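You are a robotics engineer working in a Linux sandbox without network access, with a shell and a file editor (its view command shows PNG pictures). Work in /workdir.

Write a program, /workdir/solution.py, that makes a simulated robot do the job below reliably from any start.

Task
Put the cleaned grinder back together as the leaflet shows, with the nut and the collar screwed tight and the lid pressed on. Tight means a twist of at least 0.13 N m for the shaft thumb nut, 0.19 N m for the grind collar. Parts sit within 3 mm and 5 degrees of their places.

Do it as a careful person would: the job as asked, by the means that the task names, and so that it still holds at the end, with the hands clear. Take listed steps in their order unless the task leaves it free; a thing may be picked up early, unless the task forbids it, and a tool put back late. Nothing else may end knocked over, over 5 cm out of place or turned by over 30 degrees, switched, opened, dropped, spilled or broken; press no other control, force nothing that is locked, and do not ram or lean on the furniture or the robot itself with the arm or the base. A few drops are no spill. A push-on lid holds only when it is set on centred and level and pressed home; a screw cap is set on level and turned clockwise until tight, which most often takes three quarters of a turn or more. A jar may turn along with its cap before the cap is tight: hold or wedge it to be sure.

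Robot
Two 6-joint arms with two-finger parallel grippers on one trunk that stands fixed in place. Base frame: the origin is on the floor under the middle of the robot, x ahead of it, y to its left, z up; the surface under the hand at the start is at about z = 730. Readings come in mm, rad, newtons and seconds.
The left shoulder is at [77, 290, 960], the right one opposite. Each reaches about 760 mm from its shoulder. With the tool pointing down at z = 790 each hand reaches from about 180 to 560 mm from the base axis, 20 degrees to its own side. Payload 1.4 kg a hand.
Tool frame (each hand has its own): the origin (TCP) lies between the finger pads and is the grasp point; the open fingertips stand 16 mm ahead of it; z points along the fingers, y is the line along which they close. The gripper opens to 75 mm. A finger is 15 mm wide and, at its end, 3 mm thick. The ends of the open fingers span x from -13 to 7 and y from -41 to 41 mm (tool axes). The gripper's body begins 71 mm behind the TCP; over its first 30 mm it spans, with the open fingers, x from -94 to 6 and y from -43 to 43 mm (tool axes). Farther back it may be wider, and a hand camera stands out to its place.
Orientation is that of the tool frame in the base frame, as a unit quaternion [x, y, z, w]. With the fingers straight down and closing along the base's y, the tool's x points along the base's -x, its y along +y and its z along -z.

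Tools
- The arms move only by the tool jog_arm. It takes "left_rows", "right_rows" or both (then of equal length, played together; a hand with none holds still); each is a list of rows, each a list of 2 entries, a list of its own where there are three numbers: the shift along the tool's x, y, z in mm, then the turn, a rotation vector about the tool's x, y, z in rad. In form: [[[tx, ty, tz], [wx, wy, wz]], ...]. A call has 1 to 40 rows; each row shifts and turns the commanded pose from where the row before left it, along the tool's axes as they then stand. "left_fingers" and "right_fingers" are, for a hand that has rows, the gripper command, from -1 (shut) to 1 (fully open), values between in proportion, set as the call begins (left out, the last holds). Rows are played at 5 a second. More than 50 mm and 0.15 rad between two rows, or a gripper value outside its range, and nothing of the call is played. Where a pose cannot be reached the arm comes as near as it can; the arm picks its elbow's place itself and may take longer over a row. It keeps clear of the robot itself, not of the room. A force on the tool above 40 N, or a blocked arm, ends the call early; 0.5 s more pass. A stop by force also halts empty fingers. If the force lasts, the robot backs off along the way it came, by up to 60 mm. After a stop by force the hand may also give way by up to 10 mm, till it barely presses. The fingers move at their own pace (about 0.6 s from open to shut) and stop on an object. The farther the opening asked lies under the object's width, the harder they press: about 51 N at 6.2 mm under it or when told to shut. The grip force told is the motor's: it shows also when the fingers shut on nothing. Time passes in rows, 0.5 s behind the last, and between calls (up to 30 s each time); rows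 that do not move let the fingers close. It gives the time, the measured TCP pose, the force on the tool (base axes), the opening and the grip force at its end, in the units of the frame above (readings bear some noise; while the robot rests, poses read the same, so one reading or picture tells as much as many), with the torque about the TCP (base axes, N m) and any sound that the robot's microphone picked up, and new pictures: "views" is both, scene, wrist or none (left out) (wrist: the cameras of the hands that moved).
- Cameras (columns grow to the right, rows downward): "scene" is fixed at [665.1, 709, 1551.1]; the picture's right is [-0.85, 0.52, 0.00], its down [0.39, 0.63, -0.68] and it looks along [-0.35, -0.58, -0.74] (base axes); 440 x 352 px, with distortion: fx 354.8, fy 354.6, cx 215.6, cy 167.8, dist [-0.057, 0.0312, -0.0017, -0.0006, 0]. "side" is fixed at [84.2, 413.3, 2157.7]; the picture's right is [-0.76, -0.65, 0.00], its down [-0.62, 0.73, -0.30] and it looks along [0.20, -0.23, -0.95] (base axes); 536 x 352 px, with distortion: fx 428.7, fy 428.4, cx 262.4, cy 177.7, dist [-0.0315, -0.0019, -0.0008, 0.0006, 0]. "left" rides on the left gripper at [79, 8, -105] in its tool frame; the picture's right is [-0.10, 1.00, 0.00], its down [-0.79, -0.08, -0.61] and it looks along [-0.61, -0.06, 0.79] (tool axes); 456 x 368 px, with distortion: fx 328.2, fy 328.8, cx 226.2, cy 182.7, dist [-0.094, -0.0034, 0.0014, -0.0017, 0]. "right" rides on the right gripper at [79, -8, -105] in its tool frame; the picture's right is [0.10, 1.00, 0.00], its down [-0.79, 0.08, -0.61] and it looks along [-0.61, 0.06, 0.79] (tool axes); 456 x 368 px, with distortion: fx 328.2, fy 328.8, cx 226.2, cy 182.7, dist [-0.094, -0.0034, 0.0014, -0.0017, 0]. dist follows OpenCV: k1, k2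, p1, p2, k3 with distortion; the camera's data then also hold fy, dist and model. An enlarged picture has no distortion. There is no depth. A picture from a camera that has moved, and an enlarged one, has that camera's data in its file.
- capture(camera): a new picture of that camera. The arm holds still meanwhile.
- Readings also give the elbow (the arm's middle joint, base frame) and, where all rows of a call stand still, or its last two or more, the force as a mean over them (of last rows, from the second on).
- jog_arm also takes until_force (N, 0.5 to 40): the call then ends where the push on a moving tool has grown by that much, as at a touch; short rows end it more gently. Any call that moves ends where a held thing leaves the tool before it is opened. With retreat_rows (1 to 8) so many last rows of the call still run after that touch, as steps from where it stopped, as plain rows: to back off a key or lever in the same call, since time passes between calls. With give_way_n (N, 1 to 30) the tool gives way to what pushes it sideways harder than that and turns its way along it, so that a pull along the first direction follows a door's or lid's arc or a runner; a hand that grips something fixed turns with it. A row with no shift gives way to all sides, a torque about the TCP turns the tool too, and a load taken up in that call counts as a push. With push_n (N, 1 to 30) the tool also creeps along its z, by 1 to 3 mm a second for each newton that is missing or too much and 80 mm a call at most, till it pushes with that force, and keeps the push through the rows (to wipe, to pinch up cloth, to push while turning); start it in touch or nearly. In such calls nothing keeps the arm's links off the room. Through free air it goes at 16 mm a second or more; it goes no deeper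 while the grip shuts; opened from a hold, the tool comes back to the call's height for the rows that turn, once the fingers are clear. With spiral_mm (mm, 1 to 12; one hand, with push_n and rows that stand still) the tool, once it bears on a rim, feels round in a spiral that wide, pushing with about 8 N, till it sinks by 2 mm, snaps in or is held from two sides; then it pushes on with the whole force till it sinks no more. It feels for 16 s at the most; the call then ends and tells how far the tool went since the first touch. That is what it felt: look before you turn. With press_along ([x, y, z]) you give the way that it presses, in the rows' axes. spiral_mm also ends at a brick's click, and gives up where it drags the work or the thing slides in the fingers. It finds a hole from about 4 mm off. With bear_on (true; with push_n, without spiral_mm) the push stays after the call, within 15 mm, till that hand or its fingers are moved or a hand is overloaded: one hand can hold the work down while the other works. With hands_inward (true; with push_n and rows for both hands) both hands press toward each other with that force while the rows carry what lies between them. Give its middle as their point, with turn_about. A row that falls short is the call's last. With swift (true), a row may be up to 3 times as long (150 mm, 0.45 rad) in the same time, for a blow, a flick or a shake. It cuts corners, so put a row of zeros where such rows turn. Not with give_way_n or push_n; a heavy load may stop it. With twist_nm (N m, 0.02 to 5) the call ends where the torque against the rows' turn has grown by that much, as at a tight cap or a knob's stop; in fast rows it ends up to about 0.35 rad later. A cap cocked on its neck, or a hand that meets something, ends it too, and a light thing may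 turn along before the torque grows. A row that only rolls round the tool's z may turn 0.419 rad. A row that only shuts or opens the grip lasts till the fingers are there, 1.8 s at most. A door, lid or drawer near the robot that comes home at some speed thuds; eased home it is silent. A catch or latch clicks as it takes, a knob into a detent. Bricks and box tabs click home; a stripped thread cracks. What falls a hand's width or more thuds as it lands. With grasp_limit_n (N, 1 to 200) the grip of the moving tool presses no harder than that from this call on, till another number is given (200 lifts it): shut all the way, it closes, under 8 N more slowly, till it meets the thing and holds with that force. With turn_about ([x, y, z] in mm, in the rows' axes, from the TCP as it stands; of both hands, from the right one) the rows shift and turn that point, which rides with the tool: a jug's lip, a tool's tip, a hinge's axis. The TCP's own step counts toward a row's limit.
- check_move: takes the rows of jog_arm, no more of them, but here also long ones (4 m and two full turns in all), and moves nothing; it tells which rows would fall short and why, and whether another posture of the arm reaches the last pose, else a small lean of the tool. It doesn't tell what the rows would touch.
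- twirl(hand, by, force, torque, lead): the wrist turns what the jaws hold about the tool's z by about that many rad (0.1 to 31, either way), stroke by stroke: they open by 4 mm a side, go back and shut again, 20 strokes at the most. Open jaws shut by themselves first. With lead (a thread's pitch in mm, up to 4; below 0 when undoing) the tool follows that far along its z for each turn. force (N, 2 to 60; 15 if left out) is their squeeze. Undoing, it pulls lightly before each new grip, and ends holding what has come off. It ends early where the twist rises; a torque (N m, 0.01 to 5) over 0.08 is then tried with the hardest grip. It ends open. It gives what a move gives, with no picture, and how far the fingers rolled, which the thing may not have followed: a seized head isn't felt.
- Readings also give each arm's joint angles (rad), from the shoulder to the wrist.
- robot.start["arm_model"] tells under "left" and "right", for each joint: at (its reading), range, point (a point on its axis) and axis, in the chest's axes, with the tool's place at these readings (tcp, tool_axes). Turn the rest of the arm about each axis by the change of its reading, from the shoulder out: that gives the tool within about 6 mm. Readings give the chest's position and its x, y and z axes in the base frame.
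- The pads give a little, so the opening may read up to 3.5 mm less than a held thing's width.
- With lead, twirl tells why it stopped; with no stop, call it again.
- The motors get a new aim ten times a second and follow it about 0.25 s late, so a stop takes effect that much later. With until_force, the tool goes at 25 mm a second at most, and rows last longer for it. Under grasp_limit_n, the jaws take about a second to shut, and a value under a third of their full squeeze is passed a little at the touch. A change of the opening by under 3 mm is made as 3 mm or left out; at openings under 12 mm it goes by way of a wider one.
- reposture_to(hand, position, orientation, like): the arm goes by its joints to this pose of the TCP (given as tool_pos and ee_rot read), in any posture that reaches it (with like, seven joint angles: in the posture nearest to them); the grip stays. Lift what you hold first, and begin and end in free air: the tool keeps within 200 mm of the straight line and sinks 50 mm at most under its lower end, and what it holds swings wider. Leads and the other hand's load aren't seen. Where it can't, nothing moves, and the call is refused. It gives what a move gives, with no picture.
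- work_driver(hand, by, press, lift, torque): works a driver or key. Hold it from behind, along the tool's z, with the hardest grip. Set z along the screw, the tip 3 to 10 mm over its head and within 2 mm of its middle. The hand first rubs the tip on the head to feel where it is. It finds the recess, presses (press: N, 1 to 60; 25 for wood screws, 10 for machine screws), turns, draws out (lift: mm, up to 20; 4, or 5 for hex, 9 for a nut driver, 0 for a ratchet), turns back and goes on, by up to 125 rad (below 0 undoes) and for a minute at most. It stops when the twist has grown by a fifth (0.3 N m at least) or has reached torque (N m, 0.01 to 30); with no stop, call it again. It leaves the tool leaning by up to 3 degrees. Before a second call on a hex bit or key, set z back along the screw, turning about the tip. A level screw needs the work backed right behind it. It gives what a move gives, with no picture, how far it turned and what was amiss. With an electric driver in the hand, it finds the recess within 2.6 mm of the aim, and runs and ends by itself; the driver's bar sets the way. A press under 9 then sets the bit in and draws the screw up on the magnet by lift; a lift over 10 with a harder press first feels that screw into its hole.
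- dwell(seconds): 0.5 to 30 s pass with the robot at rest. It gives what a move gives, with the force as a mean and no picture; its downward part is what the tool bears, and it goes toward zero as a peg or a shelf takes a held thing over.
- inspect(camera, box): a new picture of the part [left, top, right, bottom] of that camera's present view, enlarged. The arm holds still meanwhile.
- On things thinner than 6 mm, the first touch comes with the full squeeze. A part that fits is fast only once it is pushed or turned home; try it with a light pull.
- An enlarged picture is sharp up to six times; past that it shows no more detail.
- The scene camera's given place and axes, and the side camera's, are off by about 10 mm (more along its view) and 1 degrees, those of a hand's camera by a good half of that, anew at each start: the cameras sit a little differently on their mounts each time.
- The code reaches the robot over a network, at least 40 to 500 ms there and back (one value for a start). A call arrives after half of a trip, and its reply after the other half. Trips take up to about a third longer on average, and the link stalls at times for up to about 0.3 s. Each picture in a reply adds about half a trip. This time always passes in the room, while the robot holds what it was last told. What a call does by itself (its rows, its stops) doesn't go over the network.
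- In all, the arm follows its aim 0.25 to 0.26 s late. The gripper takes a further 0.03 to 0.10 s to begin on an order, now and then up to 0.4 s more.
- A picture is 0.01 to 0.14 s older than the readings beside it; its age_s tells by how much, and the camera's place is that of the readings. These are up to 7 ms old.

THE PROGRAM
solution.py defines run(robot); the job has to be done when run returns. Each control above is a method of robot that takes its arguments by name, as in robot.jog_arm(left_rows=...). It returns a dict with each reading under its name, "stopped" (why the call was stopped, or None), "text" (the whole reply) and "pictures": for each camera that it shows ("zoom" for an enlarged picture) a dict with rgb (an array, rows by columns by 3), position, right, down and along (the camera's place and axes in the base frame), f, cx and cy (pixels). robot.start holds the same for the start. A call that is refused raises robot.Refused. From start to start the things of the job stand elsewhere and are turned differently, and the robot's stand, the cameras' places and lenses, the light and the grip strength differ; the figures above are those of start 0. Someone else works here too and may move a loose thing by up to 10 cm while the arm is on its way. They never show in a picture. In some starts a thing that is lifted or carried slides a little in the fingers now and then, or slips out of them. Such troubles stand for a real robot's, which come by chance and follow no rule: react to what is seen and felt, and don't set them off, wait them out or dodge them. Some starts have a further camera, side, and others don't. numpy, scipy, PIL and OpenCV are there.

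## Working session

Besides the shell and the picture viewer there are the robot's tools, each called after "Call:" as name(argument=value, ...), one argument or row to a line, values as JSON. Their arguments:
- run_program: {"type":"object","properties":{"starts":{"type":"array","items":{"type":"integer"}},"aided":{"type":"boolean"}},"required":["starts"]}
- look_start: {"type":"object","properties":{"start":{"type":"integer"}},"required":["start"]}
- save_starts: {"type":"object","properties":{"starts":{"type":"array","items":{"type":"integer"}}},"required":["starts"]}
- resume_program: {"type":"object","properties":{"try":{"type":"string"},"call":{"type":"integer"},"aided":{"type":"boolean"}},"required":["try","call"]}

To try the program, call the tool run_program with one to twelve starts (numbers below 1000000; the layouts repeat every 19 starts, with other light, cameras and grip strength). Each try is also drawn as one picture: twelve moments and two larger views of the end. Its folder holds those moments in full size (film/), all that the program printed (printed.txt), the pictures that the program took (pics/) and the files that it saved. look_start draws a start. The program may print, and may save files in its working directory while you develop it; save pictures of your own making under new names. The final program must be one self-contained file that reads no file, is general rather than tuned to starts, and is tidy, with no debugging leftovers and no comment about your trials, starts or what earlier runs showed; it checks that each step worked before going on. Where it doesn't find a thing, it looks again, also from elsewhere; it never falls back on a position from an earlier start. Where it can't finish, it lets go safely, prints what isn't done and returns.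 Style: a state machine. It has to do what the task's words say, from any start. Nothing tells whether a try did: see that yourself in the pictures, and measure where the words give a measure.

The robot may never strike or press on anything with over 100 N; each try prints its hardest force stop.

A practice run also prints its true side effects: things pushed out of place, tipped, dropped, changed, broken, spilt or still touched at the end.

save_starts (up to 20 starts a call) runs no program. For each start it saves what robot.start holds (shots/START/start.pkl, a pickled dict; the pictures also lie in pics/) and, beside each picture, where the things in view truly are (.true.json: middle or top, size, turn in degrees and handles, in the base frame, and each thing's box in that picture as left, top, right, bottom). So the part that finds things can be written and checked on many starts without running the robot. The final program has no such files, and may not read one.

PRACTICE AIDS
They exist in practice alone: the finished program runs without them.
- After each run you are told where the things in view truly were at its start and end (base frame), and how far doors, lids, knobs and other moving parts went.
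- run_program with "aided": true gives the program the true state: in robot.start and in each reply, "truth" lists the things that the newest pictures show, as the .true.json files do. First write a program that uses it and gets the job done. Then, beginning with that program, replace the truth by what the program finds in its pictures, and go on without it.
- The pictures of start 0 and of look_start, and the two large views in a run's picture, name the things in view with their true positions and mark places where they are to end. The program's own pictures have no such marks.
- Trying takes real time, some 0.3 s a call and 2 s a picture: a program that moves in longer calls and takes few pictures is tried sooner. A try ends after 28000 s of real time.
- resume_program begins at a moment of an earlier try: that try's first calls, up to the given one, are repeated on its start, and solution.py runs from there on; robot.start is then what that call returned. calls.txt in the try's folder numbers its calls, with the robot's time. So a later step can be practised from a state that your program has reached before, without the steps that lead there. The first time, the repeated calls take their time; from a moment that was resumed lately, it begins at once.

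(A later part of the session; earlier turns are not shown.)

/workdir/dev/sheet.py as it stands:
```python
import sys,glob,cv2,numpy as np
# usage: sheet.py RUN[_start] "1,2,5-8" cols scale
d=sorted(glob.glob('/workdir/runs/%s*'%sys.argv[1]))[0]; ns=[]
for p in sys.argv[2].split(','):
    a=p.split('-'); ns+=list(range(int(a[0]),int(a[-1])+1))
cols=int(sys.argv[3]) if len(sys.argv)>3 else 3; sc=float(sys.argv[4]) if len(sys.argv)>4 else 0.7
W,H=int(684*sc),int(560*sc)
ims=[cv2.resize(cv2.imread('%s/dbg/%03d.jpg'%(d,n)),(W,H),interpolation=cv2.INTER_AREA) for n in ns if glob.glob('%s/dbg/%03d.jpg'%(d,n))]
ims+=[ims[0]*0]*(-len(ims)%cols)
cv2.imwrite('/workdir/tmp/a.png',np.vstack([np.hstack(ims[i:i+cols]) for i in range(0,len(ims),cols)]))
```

```bash
cd /workdir; cat src/h_bench.py; cat dev/x.py; cat dev/e_job.py dev/e_common.py dev/dbg.py
```

```text
# ---------------------------------------------------------------- the bench: looking and travelling

class Bench:
    """Both arms, the things on the table, and what the hand cameras tell about them.

    While things are missing, the arms stay above them: `unknown` is how far they may rise over the board.
    """

    SHARPEST = 6.5
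    SQUASH = 0.74

    def __init__(self, robot):
        self.robot, self.belief = robot, Belief()
        self.arms = [Arm(robot, side, self.belief) for side in ("left", "right")]
        self.things, self.unknown = [], 0
        for arm in self.arms:
            self.calibrate(arm, robot.start["pictures"][arm.side])

    def other(self, arm):
        return self.arms[1 - self.arms.index(arm)]

    def add(self, kind, frame, spread):
        self.things.append(Thing(self.belief, kind, frame, spread))
        return self.things[-1]

    def room(self, arm, skip=(), also=(), alone=False):
        other = self.other(arm)
        placed = [(thing.shape, thing.frame) for thing in self.things if thing is not arm.load and thing not in skip]
        if self.unknown:
            placed.append((SHAPES["unseen"], shift(z=BOARD + self.unknown)))
        return Room(arm, placed + list(also), None if alone else other.balls(other.q))

    def go(self, arm, frame, gap=None):
        """Bring the hand to a pose through free air.  Tells whether there was a way."""
        arm.regain()
        goal, room = arm.joints_for(frame), self.room(arm)
        if arm.chain.slack(goal) < 0:
            raise Setback(f"the {arm.side} arm cannot reach there")
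        for path in itertools.islice(room.routes(goal, max(gap or 0, arm.gap), arm.load_balls()), 0, 24, 3):
            path = arm.paced(path)
            if min(room.from_robot(q) for q in path) > 32 or not arm.objection(path):
                arm.bias = arm.sway = np.zeros(3)
                arm.follow(path, gap)
                return True
        return False

    def park(self, arm):
        return gap_between(arm.frame, arm.home)[0] > 30 and self.go(arm, arm.home)

    def travel(self, arm, frame, gap=None):
        """Bring the hand to a pose; the other arm makes way if it has to."""
        goal, arm.errand = arm.joints_for(frame), frame
        if goal is not None and self.room(arm).from_robot(goal) < min(30, self.room(arm, alone=True).from_robot(goal)):
            self.park(self.other(arm))
        if not (self.go(arm, frame, gap) or self.park(self.other(arm)) and self.go(arm, frame, gap)):
            raise Setback(f"no clear way for the {arm.side} arm")

    def leave(self, arm, way, length):
        """Move a hand out from among things: in a direction, or drawn back as well where room or reach are short."""
        room, balls, choices = self.room(arm), hand_balls(round(arm.gap)), []
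        for k, back in enumerate((0, 0.7, 2, 10)):
            offset = length * unit(way - back * arm.frame[:3, 2])
            frames = [shift(*(share * offset)) @ arm.frame for share in np.linspace(0, 1, 12)]
            if arm.chain.slack(arm.joints_for(frames[-1])) > 0:
                spaces = room.spaces(frames, balls, 0.1)
                choices.append((max(spaces[0] - spaces.min() - 1, 0), k, offset))
        if choices:
            arm.slide(min(choices)[2])

    # Pictures

    def snap(self, arm, points=None, spare=0.0):
        """A picture from a hand, enlarged so that it just holds these points with some millimetres to spare."""
        lens = arm.lens
        size, middle = np.array(lens["rgb"].shape[1::-1]), np.array([lens["cx"], lens["cy"]])
        box = np.r_[0, 0, size]
        if points is not None:
            local = apply(inverse(arm.camera.frame), points)
            depth = max(float(np.median(local[:, 2])), 50.0)
            flat = np.clip(local[:, :2] / np.maximum(local[:, 2:], 20), -0.8, 0.8)
            uv = middle + lens["f"] * flat * (1 + lens["dist"][0] * (flat ** 2).sum(axis=1, keepdims=True))
            low, high = uv.min(axis=0) - spare * lens["f"] / depth, uv.max(axis=0) + spare * lens["f"] / depth
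            low, high = np.clip(low, 0, size), np.clip(high, 0, size)
            half = size / 2 * min(1, max(((high - low) / size).max(), lens["f"] / depth / self.SHARPEST, 1 / 6))
            centre = np.clip((low + high) / 2, half, size - half)
            box = np.r_[centre - half, centre + half]
        picture = self.robot.inspect(camera=arm.side, box=np.round(box).astype(int).tolist())["pictures"]["zoom"]
        arm.note(camera_frame(picture) @ inverse(arm.camera.anchor))
        return View(picture, arm.camera.frame)

    def panorama(self, arm):
        """All that a hand's camera sees, twice as sharp: four enlarged pictures put together."""
        lens = arm.lens
        size = np.array(lens["rgb"].shape[1::-1])
        whole = dict(f=2 * lens["f"], cx=2 * lens["cx"], cy=2 * lens["cy"], rgb=np.zeros((*2 * size[::-1], 3), np.uint8))
        for corner in itertools.product((0, 0.48), repeat=2):
            box = np.r_[size * corner, size * np.add(corner, 0.52)]
            tile = self.robot.inspect(camera=arm.side, box=np.round(box).astype(int).tolist())["pictures"]["zoom"]
            scale = whole["f"] / tile["f"]
            warp = np.array([(scale, 0, whole["cx"] - scale * tile["cx"]), (0, scale, whole["cy"] - scale * tile["cy"])])
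            layer = cv2.warpAffine(np.maximum(tile["rgb"], 1), warp, tuple(2 * size), None, cv2.INTER_CUBIC,
                                   cv2.BORDER_REPLICATE)
            inside = cv2.warpAffine(np.ones(size[::-1], np.uint8), warp, tuple(2 * size), None, cv2.INTER_NEAREST) > 0
            shared = inside & (whole["rgb"][..., 1] > 40)
            gain = np.median(whole["rgb"][shared] / np.maximum(layer[shared], 1), axis=0) if shared.sum() > 500 else 1
            whole["rgb"][inside] = np.clip(layer[inside] * gain, 0, 255)
        arm.note(camera_frame(tile) @ inverse(arm.camera.anchor))
        return View({**tile, **whole}, arm.camera.frame)

    def covers(self, but=None, hands=None):
        """What may hide a thing, as (shape, pose, margin)."""
        things = [(thing.shape, thing.frame, 0.3) for thing in self.things if thing is not but and thing.kind != "board"]
        hands = [(hand_shape(round(arm.gap)), arm.frame, 0.8) for arm in (self.arms if hands is None else hands)]
        return things + hands + [STAND]

    def looks(self, thing):
        """The shape that a thing shows: a grip draws the rubber bellows in toward the pads."""
        if thing.kind != "bellows" or thing.holder not in self.arms:
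            return thing.shape
        return Squashed(thing.shape, inverse(thing.local) @ shift(*PAD), self.SQUASH)

    def fit(self, view, camera, thing, shape=None, covers=None, sketch=None):
        """Find a thing near where it is expected and take that in; a sketch of its outline may lead the way.

        Returns the fit; False if it is not found, None if it does not show from there.
        A spring's outline is trusted less, as each coil looks like the next, and so is the size of what is squashed.
        """
        view.frame, coiled = camera.frame, thing.kind == "spring"
        covers = self.covers(thing) if covers is None else covers
        shape, frame = shape or self.looks(thing), thing.frame
        points = view.edges(shape, frame, covers)[0]
        if len(points) < 12:
            return None
        centre, size = points.mean(axis=0), 2 * norm(points.std(axis=0))
        ray = centre - apply(inverse(frame), view.eye)
        noise = variance([0.1] * 3 + [0.001 + 0.25 / size] * 3, centre)
        scaling = 0.003 if thing.kind in ("body", "fingers") else 0.03 if isinstance(shape, Squashed) else 0.004 + 0.2 / size
        noise[:3, :3] += np.outer(ray, ray) * scaling ** 2
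        frame, cov = thing.apparent(ray), self.belief.doubt(thing, camera, ray) + noise
        there = adjoint(shift(*-centre))[:3]
        there, along = there @ cov @ there.T, unit(ray)
        across = np.eye(3) - np.outer(along, along)
        reach, depth = 3 * math.sqrt(np.linalg.eigvalsh(across @ there @ across)[-1]), math.sqrt(along @ there @ along)
        depths = (0, -1.3 * depth, 1.3 * depth) if depth * size * view.scale(frame[:3, 3]) ** 2 > 4 * view.f else (0,)
        guesses = [frame @ shift(*(along * d)) @ turn for d in depths
                   for turn in variants(shape, cov, centre * (0, 0, 1) if shape.period < TURN else centre)]
        starts, stiffness = [frame], np.linalg.inv(cov)
        if sketch:
            starts += [refine(sketch, shape, frame, stiffness, frame, covers, (first, 14, 8, 4, 2.5)).frame for first in (20, 45)]
        elif reach * view.scale(apply(frame, centre)) > 4 or len(guesses) > 1:
            guesses = [guesses[i] for i in RANDOM.permutation(len(guesses))[:150]]
            starts += search(view, shape, guesses, reach, covers, keep=3 + len(guesses) // 15)
        fits = [refine(view, shape, start, stiffness, frame, covers) for start in starts]
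        misses = [untwist(inverse(frame) @ fit.frame) for fit in fits]
        merits = [fit.score - (0.012 if coiled else 0.004) * miss @ stiffness @ miss for fit, miss in zip(fits, misses)]
        best = fits[int(np.argmax(merits))]
        if max(merits) < max(0.38 if coiled else 0.45, 0.16 + 2 / math.sqrt(best.count + 1)):
            return False
        self.belief.observe(thing, camera, ray, inverse(view.frame) @ best.frame, best.info, noise * (9 if coiled else 1))
        return best

    def calibrate(self, arm, picture):
        """Learn where the camera sits from the fingers that it sees."""
        return self.fit(View(picture), arm.camera, arm.fingers, hand_shape(round(arm.gap, 1)), ())

    def sight(self, arm, things, points=None, spare=6.0):
        """Look at things, and tell for each whether it was found."""
        if points is None:
            points = np.vstack([apply(thing.frame, thing.shape.points) for thing in things])
        spread = max(math.sqrt(np.diag(self.belief.doubt(thing, arm.camera))[:3].max()) for thing in things)
        view = self.snap(arm, points, spare + 2.5 * spread)
        return [self.fit(view, arm.camera, thing) for thing in things]

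    def showing(self, points, eye, but=None, hands=()):
        """The share of these points that no thing and none of these hands hides from a place."""
        return 1 - hidden_by(self.covers(but, hands), points, eye).mean()

    def in_sight(self, arm, thing):
        """Whether enough of a thing should show to a hand's camera."""
        points = apply(thing.frame, probes(thing.shape)[::3, :3])
        local = apply(inverse(arm.camera.frame), points)
        inside = (np.abs(local[:, :2]) < local[:, 2:] * (0.66, 0.53)).all(axis=1)
        return inside.mean() > 0.5 and inside.mean() * self.showing(points[inside], arm.camera.frame[:3, 3], thing, self.arms) > 0.35

    def viewpoint(self, arm, point, distances, merit, pitches=(15, 0, 30, 42, -15), apart=24):
        """The best clear pose with the camera on a point, a little below the fingertips; merit(eye) is 0 to 1."""
        room, radial = self.room(arm), heading(point - arm.chain.base)
        choices = sorted((0.12 * i + 0.04 * k + 0.1 * abs(yaw), distance, pitch, radial + yaw)
                         for i, distance in enumerate(distances) for k, pitch in enumerate(pitches)
                         for yaw in np.arange(-90, 91, 15) * DEG)
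        best, most = None, -0.3
        for cost, distance, pitch, yaw in choices:
            if 1 - cost <= most:
                break
            frame = hand_down(point, yaw, pitch * DEG) @ shift(*-apply(arm.camera.local, distance * unit((0, -0.2, 1))))
            if room.at(frame, arm.gap, arm.load_balls(), 25) >= 24 and room.from_robot(arm.joints_for(frame)) > apart:
                worth = merit(apply(frame, arm.camera.local[:3, 3]))
                if worth > 0.2 and worth - cost > most:
                    best, most = frame, worth - cost
        return best

    def face(self, arm, thing):
        """Bring a hand's camera where a thing shows well, from another side than now.  Tells whether it got there."""
        points, side = apply(thing.frame, probes(thing.shape)[::4, :3]), arm.camera.frame[:3, 3] - thing.middle
        frame = self.viewpoint(arm, thing.middle, (190, 250, 330), lambda eye: min(1, 1.5 * self.showing(points, eye, thing))
                               * min(1, 0.5 + 1.5 * angle_between(eye - thing.middle, side)))
        if frame is None:
            return False
        try:
            self.travel(arm, frame, 75)
        except Setback:
            return False
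        return True

LIMIT = 1500; STOP_AFTER = None; SAVE_SEARCH = False
def home(tag):
    l, bl = truth_of('lid'), truth_of('bellows'); say(tag, l, bl)
    return l and l[0][0][2] - bl[0][0][2] < 23.5
def lid_test(b):
    bell, lid = (next(p for p in b.parts if p.kind == k) for k in ('bellows', 'lid'))
    way = b.body.frame[:3, 2]
    def peek(arm, tag):
        b.compare(arm, lid); return home('%s F %s' % (tag, arm.force))
    def approach():
        top, choices = apply(lid.local, (0, 0, 18)), []
        for arm, pitch in itertools.product(b.arms, np.arange(5, 65, 5) * DEG):
            local = hand_down(top, heading(-apply(inverse(b.body.frame), arm.chain.base)), pitch) @ shift(*-TIP)
            room = b.room(arm, [lid], alone=True)
            if all(room.at(shift(*(h * way)) @ b.body.frame @ local, 0, slack=0.1) > 3 for h in (-5, 32)): choices.append((pitch, arm.side == 'left', arm, local))
        _, _, arm, local = min(choices)
        b.travel(arm, shift(*(32 * way)) @ b.body.frame @ local, 0)
        arm.line_up(lambda: b.body.frame @ local, way, 10, 1.5, lambda: b.compare(arm, lid))
        arm.advance(shift(*(-3 * way)) @ b.body.frame @ local)
        return arm
    def push(arm, touch, F, n=6):
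        arm.jog([arm.chain.forward(q) for q in np.linspace(arm.chain.solve(arm.aim), touch + arm.lean(TIP, np.array(F, float)), n)[1:]])
    def off(arm, touch):
        if not arm.adrift: arm.follow(np.linspace(arm.chain.solve(arm.aim), touch, 10)[1:])
        b.leave(arm, way, 30)
    def pull(tag):
        onward = b.families(lid, b.to_seat(lid)); g = b.plan_grasp(lid, lid.frame, b.arms, onward)
        g = b.close_on(lid, g, lambda arms: b.plan_grasp(lid, lid.frame, arms, onward)); arm = g.arm; b.hold(arm, lid, g)
        peek(arm, tag + ' gripped')
        start = arm.frame
        for k in range(3):
            arm.slide(2.5 * way); peek(arm, tag + ' lifted %.1f' % (arm.frame[2, 3] - start[2, 3]))
            if arm.frame[2, 3] - start[2, 3] > 3: break
        arm.advance(shift(z=-1) @ start); peek(arm, tag + ' back')
        b.let_go(arm, b.body, way, 35); b.expect(lid, shift(z=243.6)); b.confirm(lid, 2); home(tag + ' left')
    pull('unpressed')
    b.press(lid, 25); b.confirm(lid, 1); home('pressed')
    pull('pressed')
Short = Job
def work(robot):
    b = restore(robot, '/workdir/runs/044_start16/cp_15.pkl'); b.robot = robot
    for arm in b.arms:
        arm.aim = arm.told_in(robot.start); arm.adrift = True; arm.read(robot.start); arm.regain()
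    lid = b.part = next(p for p in b.parts if p.kind == 'lid')
    b.expect(lid, shift(z=243.6)); b.confirm(lid, 2); home('begin')
    lid_test(b)

LIMIT = 5400
STOP_AFTER = None; SAVE_SEARCH = False
traced(Finder, 'locate', lambda s, f, t, kind, *a: '%s %.2f shown %.1f at %s %.1fs' % (kind, f.merit, f.shown, f.place, t))
traced(Finder, 'peer', lambda s, v, t, place, *a: '%s %s %s' % (place, v and v.arm.side, stamp()))
traced(Fitter, 'misfit', lambda s, r, t, part: '%.2f true %s' % (r, true_rel(s, part.kind)))
traced(Fitter, 'confirm', lambda s, r, t, *a: '%s' % r)
ALL = {}
_pan = Bench.panorama
def pan(self, arm):
    v = _pan(self, arm); DBG['pan'] = DBG.get('pan', 0) + 1; os.makedirs('pan', exist_ok=True)
    cv2.imwrite('pan/%02d.jpg' % DBG['pan'], v.rgb[::-1, ::-1, ::-1], [1, 92])
    return v
Bench.panorama = pan
def true_rel(b, kind):
    T = DBG['truth'] or []
    for t in T:
        if t['name'] == NAMES['body']: DBG['tb'] = t
    tb = DBG.get('tb')
    if not tb: return ''
    R = spin(z=(tb['yaw'] - 90) * DEG)[:3, :3] if tb['tilt'] < 1 else b.body.frame[:3, :3]; S = SHAPES[kind]
    return [(np.round((np.array(t['centre']) - tb['centre']) @ R + (38.7, 0, 87 - (S.low[2] + S.high[2]) / 2), 1).tolist(), t['tilt']) for t in T if t['name'] == NAMES[kind] and norm(np.subtract(t['centre'], tb['centre'])[:2]) < 90]
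def dump(b, path):
    try:
        with open(path, 'wb') as h: Pk(h).dump(b)
    except Exception as e: print('DUMP FAILED', e)
def staged(name):
    f = getattr(Job, name)
    def g(self):
        print('== %s %s %s' % (name, self.part and self.part.kind, stamp()))
        if name == 'choose':
            dump(self, 'cp_%02d.pkl' % len(self.done))
            print('CHECKPOINT', len(self.done), 'call', DBG['calls'] + DBG.get('base', 0))
            if STOP_AFTER is not None and len(self.done) >= STOP_AFTER: return None
        if name == 'search' and not self.part and SAVE_SEARCH:
            dump(self, 'search.pkl')
        if name in ('give_up', 'finish'): say(name, len(self.done), stamp())
        return f(self)
    setattr(Job, name, g)
for name in 'look_over search choose fetch draw_out lay_aside seat check tighten press_lid verify recover give_up finish'.split(): staged(name)
_meet = Job.meet
def meet(self, setback, state):
    say('! %s: %s %s' % (self.part and self.part.kind, str(setback)[:90], stamp())); print(''.join(traceback.format_tb(setback.__traceback__)[2:][-3:])[:700])
    DBG['sb'] = DBG.get('sb', 0) + 1
    if DBG['sb'] < 25:
        dump(self, 'sb_%02d.pkl' % DBG['sb'])
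    print('SETBACK', DBG['sb'], 'call', DBG['calls'] + DBG.get('base', 0))
    return _meet(self, setback, state)
traced(Arm, 'objection', lambda s, r, t, path: '%s %s' % (s.side, r[:120]) if r else None)
traced(Bench, 'go', lambda s, r, t, arm, *a: '%s %s %.1fs' % (arm.side, r, t) if t > 3 or not r else None)
Job.meet = meet
def work(robot): Job(robot).run()

LIMIT = 600
class Timeout(BaseException): pass
def watchdog(seconds):
    import threading, signal, sys
    def hard():
        print('WATCHDOG hard exit'); sys.stdout.flush(); os._exit(3)
    t = threading.Timer(seconds + 60, hard); t.daemon = True; t.start()
    try:
        def h(*a): raise Timeout()
        signal.signal(signal.SIGALRM, h); signal.alarm(int(seconds))
    except ValueError: print('no alarm')
    return t
def run(robot):
    t = watchdog(LIMIT); robot = Spy(robot)
    try: work(robot)
    except (Exception, Timeout): print(traceback.format_exc()); say(traceback.format_exc().split('\n')[-2][:200])
    save_log(); say(stamp()); t.cancel()

# ======== debugging hooks (not part of the final program)
import pickle, time, os, traceback
np.set_printoptions(precision=2, suppress=True, linewidth=200)
NAMES = {"body": "blue grinder body", "cup": "catch cup", "chute": "grinder chute", "sweeper": "brass sweeper", "cone": "cone burr", "spacer": "white spacer", "nut": "shaft thumb nut", "spring": "carrier spring", "carrier": "red burr carrier", "ring": "ring burr", "collar": "grind collar", "guard": "orange bean guard", "hopper": "blue hopper", "bellows": "rubber bellows", "lid": "walnut bellows lid"}
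DBG = dict(n=0, truth=None, calls=0, t=0, log=[], t0=time.time(), text=False)
_print = print
def print(*a):
    with open('dbg.txt', 'a') as f: _print(*a, file=f)
def say(*a): print(*a); _print(*a)
class Spy:
    def __init__(s, r): s._r = r; s.start = r.start; s.Refused = r.Refused; DBG['truth'] = r.start.get('truth'); DBG['last'] = r.start
    def __getattr__(s, name):
        f = getattr(s._r, name)
        def call(**k):
            DBG['calls'] += 1
            o = f(**k); DBG['t'] = o.get('time', DBG['t']); DBG['last'] = o
            if o.get('truth'): DBG['truth'] = o['truth']
            extra = [l for l in o['text'].split('\n') if l.strip() and not l.startswith(('left_', 'right_', 'chest', 'time', 'picture', 'truth', 'left joints allow', 'right joints allow'))]
            if name not in ('inspect', 'capture', 'check_move') and (extra and DBG['text'] or o.get('stopped') or any(w in o['text'] for w in ('sound', 'reach', 'thud', 'click', 'crack'))):
                print('   [%d %s]' % (DBG['calls'], name), ' | '.join(extra)[:400], 'STOP:%s' % o['stopped'] if o.get('stopped') else '')
            return o
        return call
def stamp(): return '[c%d t%.0f r%.0f]' % (DBG['calls'], DBG['t'], time.time() - DBG['t0'])
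def truth_err(thing):
    if not DBG['truth'] or thing.kind not in NAMES: return ''
    ts = [t for t in DBG['truth'] if t['name'] == NAMES[thing.kind]]
    if not ts: return 'no truth'
    m = apply(thing.frame, (38.7, 0, 87)) if thing.kind == 'body' else thing.middle
    t = min(ts, key=lambda t: norm(m - t['centre']))
    return 'err %s tilt %.1f/%s' % (np.round(m - t['centre'], 1), angle_between(thing.frame[:3, 2], UP) / DEG, t.get('tilt'))
def jpg(v):
    if not hasattr(v, 'jpg'): v.jpg = cv2.imencode('.jpg', v.rgb, [1, 96])[1]
    return v.jpg
def mark(view, shape, frame, covers, colour):
    if not hasattr(view, 'canvas'):
        view.canvas = cv2.resize(np.ascontiguousarray(view.rgb[..., ::-1]), None, fx=1.5, fy=1.5, interpolation=cv2.INTER_CUBIC); DBG['n'] += 1; view.n = DBG['n']; view.label = ''
    p, _ = view.edges(shape, frame, covers)
    for u in view.project(apply(frame, p)): cv2.circle(view.canvas, tuple(((u + 0.5) * 24 - 8).astype(int)), 12, colour, -1, cv2.LINE_AA, 4)
def flush(view, label):
    view.label += ' ' + label
    im = np.ascontiguousarray(view.canvas[::-1, ::-1] if getattr(view, 'flip', True) else view.canvas).copy(); cv2.putText(im, '%d%s' % (view.n, view.label), (3, 20), 0, 0.7, (0, 255, 255), 2)
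    os.makedirs('dbg', exist_ok=True); cv2.imwrite('dbg/%03d.jpg' % view.n, im, [1, 90])
_fit = Bench.fit
def fit_dbg(self, view, camera, thing, shape=None, covers=None, **k):
    if hasattr(view, "hands") or thing.kind == "board": return _fit(self, view, camera, thing, shape, covers, **k)
    before = thing.frame; rel0 = inverse(camera.frame) @ before
    r = _fit(self, view, camera, thing, shape, covers, **k)
    view.frame = camera.frame
    mark(view, shape or thing.shape, thing.frame, self.covers(thing) if covers is None else covers, (0, 255, 0) if r else (0, 0, 255))
    flush(view, '%s:%s' % (thing.kind, '%.2f' % r.score if r else 'X'))
    c = (shape or thing.shape).points.mean(axis=0) if thing.kind != 'body' else np.array([0, 0, 150.])
    d = apply(inverse(camera.frame) @ thing.frame, c) - apply(rel0, c)
    print('   pic%d %s %s %s moved(cam) %s %s' % (view.n, getattr(camera.holder, 'side', 'scene')[0], thing.kind, '%.2f/%d' % (r.score, r.count) if r else 'FAIL', np.round(d, 1), truth_err(thing)))
    DBG['log'].append(dict(n=view.n, kind=thing.kind, pic=dict(jpg=jpg(view), f=view.f, cx=view.middle[0], cy=view.middle[1], position=view.eye.copy(), right=view.frame[:3, 0], down=view.frame[:3, 1], along=view.frame[:3, 2]), frame=thing.frame, ok=bool(r), hands=[(a.gap, a.frame) for a in self.arms], things=[(t.kind, t.frame) for t in self.things], truth=DBG['truth']))
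    return r
Bench.fit = fit_dbg
def shot(bench, arm, points=None, spare=10, label='shot'):
    v = bench.snap(arm, points, spare); mark(v, Shape(), np.eye(4), (), (0, 0, 0)); flush(v, label); print('   pic%d %s' % (v.n, label))
    DBG['log'].append(dict(n=v.n, kind=label, pic=dict(jpg=jpg(v), f=v.f, cx=v.middle[0], cy=v.middle[1], position=v.eye.copy(), right=v.frame[:3, 0], down=v.frame[:3, 1], along=v.frame[:3, 2]), hands=[(a.gap, a.frame) for a in bench.arms], things=[(t.kind, t.frame) for t in bench.things], truth=DBG['truth']))
    return v
def save_log(): pickle.dump(DBG['log'], open('log.pkl', 'wb'))
def from_truth(bench, truth):
    out = {}
    for t in truth:
        kind = [k for k, n in NAMES.items() if n == t['name']]
        if not kind: continue
        kind = kind[0]; S = SHAPES[kind]; tl = 0.002 if t['tilt'] < 1 else 0.3
        if kind == 'body': F = shift(*t['centre']) @ spin(z=(t['yaw'] - 90) * DEG) @ shift(-38.7, 0, -87); sp = [5, 5, .3 if t['tilt'] < 1 else 5, tl / 3, tl / 3, 0.03]
        else:
            F = shift(*t['centre']) @ spin(z=t['yaw'] * DEG) @ shift(z=-(S.low[2] + S.high[2]) / 2); sp = [4, 4, .3 if t['tilt'] < 1 else 3, tl, tl, 0.5]
        th = bench.add(kind, F, sp); out.setdefault(kind, []).append(th)
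        if kind == 'spacer' and abs(t['centre'][2] - 750) < 1: out['board'] = [bench.add('board', shift(t['centre'][0] + 20, t['centre'][1] - 375, 740), [3, 3, .1, .001, .001, .01])]
    return out
def traced(cls, name, show):
    f = getattr(cls, name)
    def g(self, *a, **k):
        t = time.process_time(); r = f(self, *a, **k); x = show(self, r, time.process_time() - t, *a, **k)
        if x is not None: print('   ' + name, x)
        return r
    setattr(cls, name, g)
traced(Arm, 'glide', lambda s, r, t, goal, way, gain, **k: 'miss %s bias %s' % (goal[:3, 3] - s.frame[:3, 3], s.bias))
traced(Arm, 'advance', lambda s, r, t, goal, *a, **k: 'miss %s' % (goal[:3, 3] - s.frame[:3, 3]))
traced(Arm, 'wiggle', lambda s, r, t, goal, *a, **k: 'miss %s' % (goal[:3, 3] - s.frame[:3, 3]))
traced(Arm, 'settle', lambda s, r, t, goal, *a, **k: 'miss %s bias %s' % (goal[:3, 3] - s.frame[:3, 3], s.bias))
traced(Arm, 'grip', lambda s, r, t, *a, **k: '%s -> %.1f read-aim %s' % (a, s.gap, s.told[:3, 3] - s.aim[:3, 3]))
def once(x):
    if x != DBG.get('once'): DBG['once'] = x; return x
traced(Fitter, 'offset', lambda s, r, t, *a: once('%s tilt %.1f' % (r[0], r[1] / DEG)))
traced(Planner, 'plan_grasp', lambda s, g, t, part, F, *a: None if norm(F - part.frame) > 1e-6 else '%.1fs %s' % (t, g and (g.arm.side, round(float(g.cost), 2), float(g.width), float(g.opening), 'pitch %.0f/%.0f' % (angle_between((F @ g.local)[:3, 2], -UP) / DEG, angle_between(g.local[:3, 2], -UP) / DEG), 'pad %s' % apply(g.local, PAD))))
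class Pk(pickle.Pickler):
    def persistent_id(s, o): return 'robot' if isinstance(o, Spy) else (('trunk' if o is SHAPES['trunk'] else 'hand') + '!') if isinstance(o, Shape) else o.__name__ if isinstance(o, type) and globals().get(o.__name__) is o else None
def checkpoint(b, tag):
    with open('cp_%s.pkl' % tag, 'wb') as f: Pk(f).dump(b)
    say('CHECKPOINT', tag, 'call', DBG['calls'], stamp())
def restore(robot, path):
    class U(pickle.Unpickler):
        def persistent_load(s, p): return robot if p == 'robot' else SHAPES['trunk'] if p == 'trunk!' else hand_shape(0) if p == 'hand!' else globals()[p]
    return U(open(path, 'rb')).load()
traced(Fastener, 'lag', lambda s, r, t, arm: once('%.2f F %s gap %.1f' % (r / DEG, arm.force, arm.gap)))
traced(Fastener, 'plan_strokes', lambda s, r, t, part: '%.1fs %s pitch %.0f range %.2f' % (t, r[0].side, angle_between(r[1][:3, 2], -UP) / DEG, r[2][0] - r[2][1]))
traced(Fastener, 'turn', lambda s, r, t, arm, part, local, angles, heights, *a, **k: '%s %s %s pad %s bias %s %s' % (np.array(angles), np.array(heights), a, apply(inverse(s.body.frame) @ arm.frame, PAD), arm.bias, truth_of(part.kind)))
def truth_of(kind): return [(t['centre'], t['yaw'], t['tilt']) for t in DBG['truth'] or [] if t['name'] == NAMES[kind]]
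traced(Arm, 'lean', lambda s, r, t, point, force: 'ask %s F %s z %.1f' % (force, s.force, s.frame[2, 3]) if point is TIP else None)
traced(Fastener, 'press', lambda s, r, t, *a: 'done')
traced(Planner, 'plan_tug', lambda s, r, t, *a: '%s %.1fs' % (r, t))
traced(Planner, 'stages', lambda s, r, t, *a: '%s %.1fs' % ({tuple(np.round(k, 1).tolist()): v[0] for k, v in r.items()}, t))
traced(Fitter, 'set_down', lambda s, r, t, part: 'at %s up %s %.1fs' % (part.middle, part.frame[2, :3], t))
```

```bash
cd /workdir; cat dev/lg.py; ls runs | tail -30; python3 dev/lg.py 042_start18 '== fetch spacer' 200 | cut -c1-200 | head -220
```

```text
import sys,glob,re
run,pat=sys.argv[1],sys.argv[2] if len(sys.argv)>2 else ''
f=sorted(glob.glob('/workdir/runs/%s'%run))[-1]+'/dbg.txt'; L=open(f).read().split('\n')
if pat:
    i=next(k for k,l in enumerate(L) if re.search(pat,l)); n=int(sys.argv[3]) if len(sys.argv)>3 else 60
    L=L[i+min(n,0):i+max(n,1)]
for l in L:
    if re.search(r'pic\d+ . (body|fingers) 0\.',l): continue
    l=re.sub(r'\s+',' ',l).replace('[ ','[').replace('moved(cam)','mv').replace('np.float64','')
    l=re.sub(r'(-?\d+\.\d)\d+',r'\1',l) if not re.search('pic|misfit|locate|lag',l) else l
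    print(l[:190])
040_start0
040_start1
040_start10
040_start12
040_start2
040_start4
040_start5
040_start7
041_start2
042_start11
042_start13
042_start14
042_start16
042_start17
042_start18
042_start3
042_start6
042_start8
042_start9
043_start11
043_start14
043_start16
043_start3
044_start11
044_start14
044_start16
044_start3
045_start16
046_start16
047_start16
== fetch spacer [c259 t430 r661]
 plan_grasp 0.0s ('left', 0.5, 16.0, 30.0, 'pitch 18/15', 'pad [0. 0. 2.5]')
 pic46 l spacer 0.76/132 mv [0. -1.7 -0.8] err [1.3 -3.1 0.2] tilt 2.6/0
 plan_grasp 0.0s ('left', 0.5, 16.0, 30.0, 'pitch 18/15', 'pad [0. 0. 2.5]')
 grip (np.int64(30),) -> 29.6 read-aim [1.1 -0.7 1.9 ]
 grip (np.int64(30),) -> 29.6 read-aim [0.2 -0.2 1.0]
 settle miss [0.3 -0.4 -0.1] bias [-0.4 0.3 -0.8]
 pic47 l spacer 0.66/131 mv [0. -0.5 -0.2] err [1.2 -3.1 0.1] tilt 2.4/0
 grip (np.int64(21),) -> 20.6 read-aim [0.0 -0.4 2.1]
 grip (np.int64(21),) -> 20.6 read-aim [-0.5 -0.7 2.5]
 settle miss [0.6 0.5 -1.0] bias [-0.1 0.3 -1.5 ]
 grip (0, 200) -> 15.0 read-aim [-0.5 -0.7 2.5]
== seat spacer [c272 t449 r672]
 pic48 l spacer FAIL mv [0. 0. 0.] err [-0.9 -2.1 -0. ] tilt 0.4/2
 pic49 l spacer 0.56/80 mv [-0.7 1. 2.4] err [0.1 -4.5 -0.6] tilt 14.3/2
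 pic50 l spacer 0.55/80 mv [-0. -0.6 3.1] err [2.1 -6.6 -2.5] tilt 1.2/12
 pic51 r spacer FAIL mv [0. 0. 0.] err [3. -6.5 -2.5] tilt 1.2/12
 glide miss [0.3 -1.1 -0.2] bias [0.2 -0.9 -0.1]
 pic52 l spacer 0.56/80 mv [0. -0. 1.] err [2.8 -7. -2.7] tilt 0.4/14
 pic53 r spacer FAIL mv [0. 0. 0.] err [2.8 -7. -2.7] tilt 0.4/14
 glide miss [-0.1 1.2 0.1] bias [0.1 -0.3 -0.1 ]
 glide miss [0.1 -0.0 -1. ] bias [0.2 -0.3 -0.5 ]
 offset [-0.0 -0.1 19.0] tilt 0.2
 advance miss [-0.4 0.5 -0.5]
 offset [0.7 0.0 12.0] tilt 0.2
 advance miss [-1.3 2.3 -0.1]
 offset [2.9 -0.0 7.3] tilt 1.0
 advance miss [-1.7 2.3 -0.0]
 offset [3.3 0.4 3.2] tilt 1.3
 pic54 l spacer 0.75/36 mv [-0. 0. 0.2] err [3.1 -6.9 -3.4] tilt 3.1/15
 pic55 r spacer FAIL mv [0. 0. 0.] err [3.1 -6.9 -3.4] tilt 3.1/15
 offset [4.4 1.1 3.2] tilt 2.9
 glide miss [0.0 -0.9 0.2] bias [0.2 -1.0 -0.3]
 pic56 l spacer 0.59/80 mv [0.1 -0.2 0.2] err [3. -7.2 -3.8] tilt 0.8/12
 pic57 r spacer FAIL mv [0. 0. 0.] err [3. -7.2 -3.9] tilt 0.8/12
 glide miss [-0.4 0.6 -0.5] bias [0.0 -0.7 -0.6]
 offset [0.7 0.0 18.5] tilt 0.1
 advance miss [0.5 0.5 0.4]
 offset [0.2 -0.7 10.9] tilt 0.2
 advance miss [-0.4 1.3 -3.0]
 offset [1.5 -0.3 10.0] tilt 0.2
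 wiggle miss [-1.3 2.9 2.8 ]
 offset [3.4 -0.2 6.4] tilt 0.6
 advance miss [-2.0 2.1 -2.2 ]
 offset [3.2 0.7 5.4] tilt 1.0
 wiggle miss [-1.9 2.1 1.4]
 offset [3.1 0.5 3.2] tilt 1.1
 pic58 l spacer 0.75/36 mv [-0.1 0.2 0.1] err [3.1 -8. -3.2] tilt 2.2/14
 pic59 r spacer FAIL mv [0. 0. 0.] err [3.1 -8. -3.2] tilt 2.2/14
 offset [4.5 1.1 3.5 ] tilt 2.0
 glide miss [-1.3 -1.1 1.3] bias [-1.0 -1.6 0.4]
 pic60 l spacer 0.61/80 mv [-0. -0.1 -0.1] err [2.9 -8. -3.7] tilt 0.5/12
 pic61 r spacer FAIL mv [0. 0. 0.] err [2.9 -8. -3.7] tilt 0.5/12
 glide miss [1.0 2.2 -0.4] bias [-0.5 -0.5 0.2]
 pic62 l spacer 0.54/80 mv [-0. -0. 0.3] err [3. -7.3 -3.6] tilt 0.3/13
 pic63 r spacer FAIL mv [0. 0. 0.] err [3. -7.3 -3.6] tilt 0.3/13
 glide miss [1.0 1.6 -0.5] bias [-0.0 0.1 0.0]
 glide miss [-0.1 -0.0 0.4] bias [-0.1 0.0 0.2]
 offset [-0.0 0.1 17.5 ] tilt 0.1
 advance miss [0.3 -1.1 -0.2]
 offset [-1.1 0.2 11.7] tilt 0.1
 advance miss [0.1 -0.0 -2.9]
 offset [-0.1 -0.0 9.9] tilt 0.1
 wiggle miss [1.7 -3.7 -0.8]
 offset [-4.0 0.4 9.8 ] tilt 0.2
 wiggle miss [2.4 -2.0 -0.5]
 offset [-2.9 -1.3 9.3] tilt 0.5
 advance miss [1.2 -2.9 -6.0]
 offset [-3.2 0.2 9.0] tilt 0.5
 wiggle miss [0.1 -0.6 -1.4]
 offset [-0.5 0.1 9.4] tilt 0.3
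 wiggle miss [-2.5 2.0 4.1]
 offset [3.0 0.9 4.3] tilt 0.4
 pic64 l spacer 0.71/37 mv [0.2 0.1 0. ] err [3.2 -7.9 -4. ] tilt 1.2/13
 pic65 r spacer FAIL mv [0. 0. 0.] err [3.2 -7.9 -4. ] tilt 1.2/13
 offset [4.5 1.1 4.7] tilt 1.1
 glide miss [-1.3 -1.3 -0.7] bias [-1.2 -1.0 -0.3]
 pic66 l spacer 0.56/81 mv [0. -0.1 0.1] err [3.2 -7.4 -3.8] tilt 0.3/12
 pic67 r spacer FAIL mv [0. 0. 0.] err [3.2 -7.4 -3.8] tilt 0.3/12
 glide miss [0.2 1.5 -0.3] bias [-1.1 -0.2 -0.4]
 pic68 l spacer 0.55/81 mv [0. -0. 0.2] err [3.6 -7.4 -3.7] tilt 0.3/13
 pic69 r spacer FAIL mv [0. 0. 0.] err [3.6 -7.4 -3.7] tilt 0.3/13
 glide miss [1.4 -0.3 -0.0] bias [-0.5 -0.4 -0.5]
 glide miss [1.1 0.5 1.0] bias [-0.0 -0.1 -0.0]
 offset [-0. -1.3 17. ] tilt 0.2
 advance miss [0.3 1.2 -0.5]
 offset [1.0 -0.8 12.1] tilt 0.3
 advance miss [-0.7 0.5 -3.0]
 offset [0.9 0.4 10.1] tilt 0.5
 wiggle miss [3.0 -1.4 -0.3]
 offset [-2.8 -2.0 9.4] tilt 0.2
 wiggle miss [-2.7 2.0 3.0]
 offset [3.2 1.1 5.4] tilt 0.6
 advance miss [-2.1 2.3 -1.7]
 offset [3.4 0.5 4.9] tilt 0.9
 wiggle miss [-2.2 2.3 1.2]
 offset [3.4 0.7 2.9] tilt 0.8
 pic70 l spacer 0.75/36 mv [-0. 0.2 -0. ] err [3.4 -8.2 -3.3] tilt 2.3/14
 pic71 r spacer FAIL mv [0. 0. 0.] err [3.4 -8.2 -3.2] tilt 2.3/14
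 offset [4.9 1.2 3.5] tilt 2.1
 glide miss [-0.1 -0.5 -0.7 ] bias [-0.1 -0.6 -0.6]
 pic72 l spacer 0.58/81 mv [0. -0.2 0.1] err [3.5 -7.9 -3.7] tilt 0.5/12
 pic73 r spacer FAIL mv [0. 0. 0.] err [3.5 -7.9 -3.7] tilt 0.5/12
 glide miss [0.8 0.8 -0.4] bias [0.2 -0.2 -0.8]
 glide miss [-0.2 -0.3 -0.6] bias [0.1 -0.3 -1.1]
 offset [-0.2 0.3 18.6] tilt 0.0
 advance miss [0.7 0.3 0.8]
 offset [-0.0 -0.8 10.6] tilt 0.0
 advance miss [-0.8 0.7 -2.8]
 offset [1.1 0.3 9.9] tilt 0.3
 wiggle miss [3.2 -1.8 -0.3]
 offset [-3.1 -1.9 9.3] tilt 0.3
 wiggle miss [0.3 -4.5 -1.2]
 offset [-4.3 2.0 9.4 ] tilt 0.7
 advance miss [0.5 -3.6 -6.2]
 offset [-3.6 1.4 9.0] tilt 0.7
 wiggle miss [0.4 2.1 -1.1]
 offset [1.6 -1.4 9.2] tilt 0.1
 wiggle miss [-1.6 3.0 1.3]
 offset [3.6 -0.1 6.9] tilt 0.4
 pic74 l spacer 0.69/45 mv [0.1 -0.2 0.3] err [3.3 -7.8 -4. ] tilt 1.0/13
 pic75 r spacer FAIL mv [0. 0. 0.] err [3.3 -7.8 -4. ] tilt 1.0/13
 offset [4.5 1.3 6.7] tilt 1.1
! spacer: the spacer does not go in [c398 t704 r1082]
 File "solution.py", line 2809, in seat
 seat = self.insert(arm, part)
 File "solution.py", line 2092, in insert
 raise Setback(f"the {part.kind} does not go in")

SETBACK 3 call 398
Setback: the spacer does not go in.
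== recover spacer [c398 t704 r1082]
== lay_aside spacer [c401 t709 r1087]
 stages {(0.0, 0.0, 1.0): 45.0, (1.0, 0.0, 0.0): 0.0, (-1.0, 0.0, 0.0): 0.0} 0.1s
 objection left row 1, 2, 3 (row 1: the arm would meet the robot's body; short by 4.0 mm and 0.0 rad; no clear posture reaches the las
 objection left row 1, 2, 3 (row 1: the arm would meet the robot's body; short by 4.0 mm and 0.0 rad; no clear posture reaches the las
 objection left row 1, 2, 3 (row 1: the arm would meet the robot's body; short by 11.0 mm and 0.0 rad; no clear posture reaches the la
 objection left row 1, 2, 3 (row 1: the arm would meet the robot's body; short by 11.0 mm and 0.0 rad; no clear posture reaches the la
 objection left row 1, 2, 3 (row 1: the arm would meet the robot's body; short by 5.0 mm and 0.0 rad; no clear posture reaches the las
 objection left row 1, 2, 3 (row 1: the arm would meet the robot's body; short by 5.0 mm and 0.0 rad; no clear posture reaches the las
 objection left row 1, 2, 3 (row 1: the arm would meet the robot's body; short by 7.0 mm and 0.0 rad; no clear posture reaches the las
 objection left row 1, 2, 3 (row 1: the arm would meet the robot's body; short by 7.0 mm and 0.0 rad; no clear posture reaches the las
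 objection left row 1, 2, 3 (row 1: the arm would meet the robot's body; short by 8.0 mm and 0.0 rad; no clear posture reaches the last
 objection left row 1, 2, 3 (row 1: the arm would meet the robot's body; short by 8.0 mm and 0.0 rad; no clear posture reaches the last
 objection left row 1, 2, 3 (row 1: the arm would meet the robot's body; short by 17.0 mm and 0.1 rad; no clear posture reaches the las
 objection left row 1, 2, 3 (row 1: the arm would meet the robot's body; short by 17.0 mm and 0.1 rad; no clear posture reaches the las
 objection left row 1, 2, 3 (row 1: the arm would meet the robot's body; short by 10.0 mm and 0.0 rad; no clear posture reaches the la
 objection left row 1, 2, 3 (row 1: the arm would meet the robot's body; short by 10.0 mm and 0.0 rad; no clear posture reaches the la
 objection left row 1, 2, 3 (row 1: the arm would meet the robot's body; short by 18.0 mm and 0.1 rad; no clear posture reaches the la
 objection left row 1, 2, 3 (row 1: the arm would meet the robot's body; short by 18.0 mm and 0.1 rad; no clear posture reaches the la
 objection left row 1, 2, 3 (row 1: the arm would meet the robot's body; short by 11.0 mm and 0.0 rad; no clear posture reaches the la
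 objection left row 1, 2, 3 (row 1: the arm would meet the robot's body; short by 11.0 mm and 0.0 rad; no clear posture reaches the la
 objection left row 1, 2, 3 (row 1: the arm would meet the robot's body; short by 19.0 mm and 0.1 rad; no clear posture reaches the la
 objection left row 1, 2, 3 (row 1: the arm would meet the robot's body; short by 19.0 mm and 0.1 rad; no clear posture reaches the la
 objection right row 1, 2, 3 (row 1: the arm would meet the other arm; short by 340.0 mm and 0.4 rad; another posture of the arm reache
 objection right row 1, 2, 3 (row 1: the arm would meet the other arm; short by 339.0 mm and 0.4 rad; another posture of the arm reache
 pic76 l spacer 0.54/83 mv [0. -0. 0.4] err [-1.3 -3.5 -4.6] tilt 59.0/46
 glide miss [2.3 -0.7 0.0] bias [0. 0. 0.]
 advance miss [0.2 0.0 0.1]
 grip (20.6,) -> 20.6 read-aim [-0.0 0.1 0.2 ]
 set_down at [290.2 291.9 748.3] up [-0.9 -0.2 0. ] 10.3s
== fetch spacer [c448 t745 r1133]
 plan_grasp 0.3s ('left', 4.9, 16.0, 30.0, 'pitch 25/65', 'pad [0. 0. 4.]')
 pic77 l spacer FAIL mv [0. 0. 0.] err [5.3 -4. 6.4] tilt 90.0/0
! spacer: the spacer is not where it was [c450 t747 r1134]
 File "solution.py", line 2793, in fetch
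 self.take(part, grasp, onward)
 ~~~~~~~~~^^^^^^^^^^^^^^^^^^^^^
 File "solution.py", line 1952, in take
 grasp = self.close_on(part, grasp, lambda arms: self.plan_grasp(part, part.frame, arms, onward))
 File "solution.py", line 1937, in close_on
 raise Lost(part)
```

```bash
cd /workdir; python3 dev/sheet.py 042_start18 "45-53" 3 0.75
```

```text
(no output)
```

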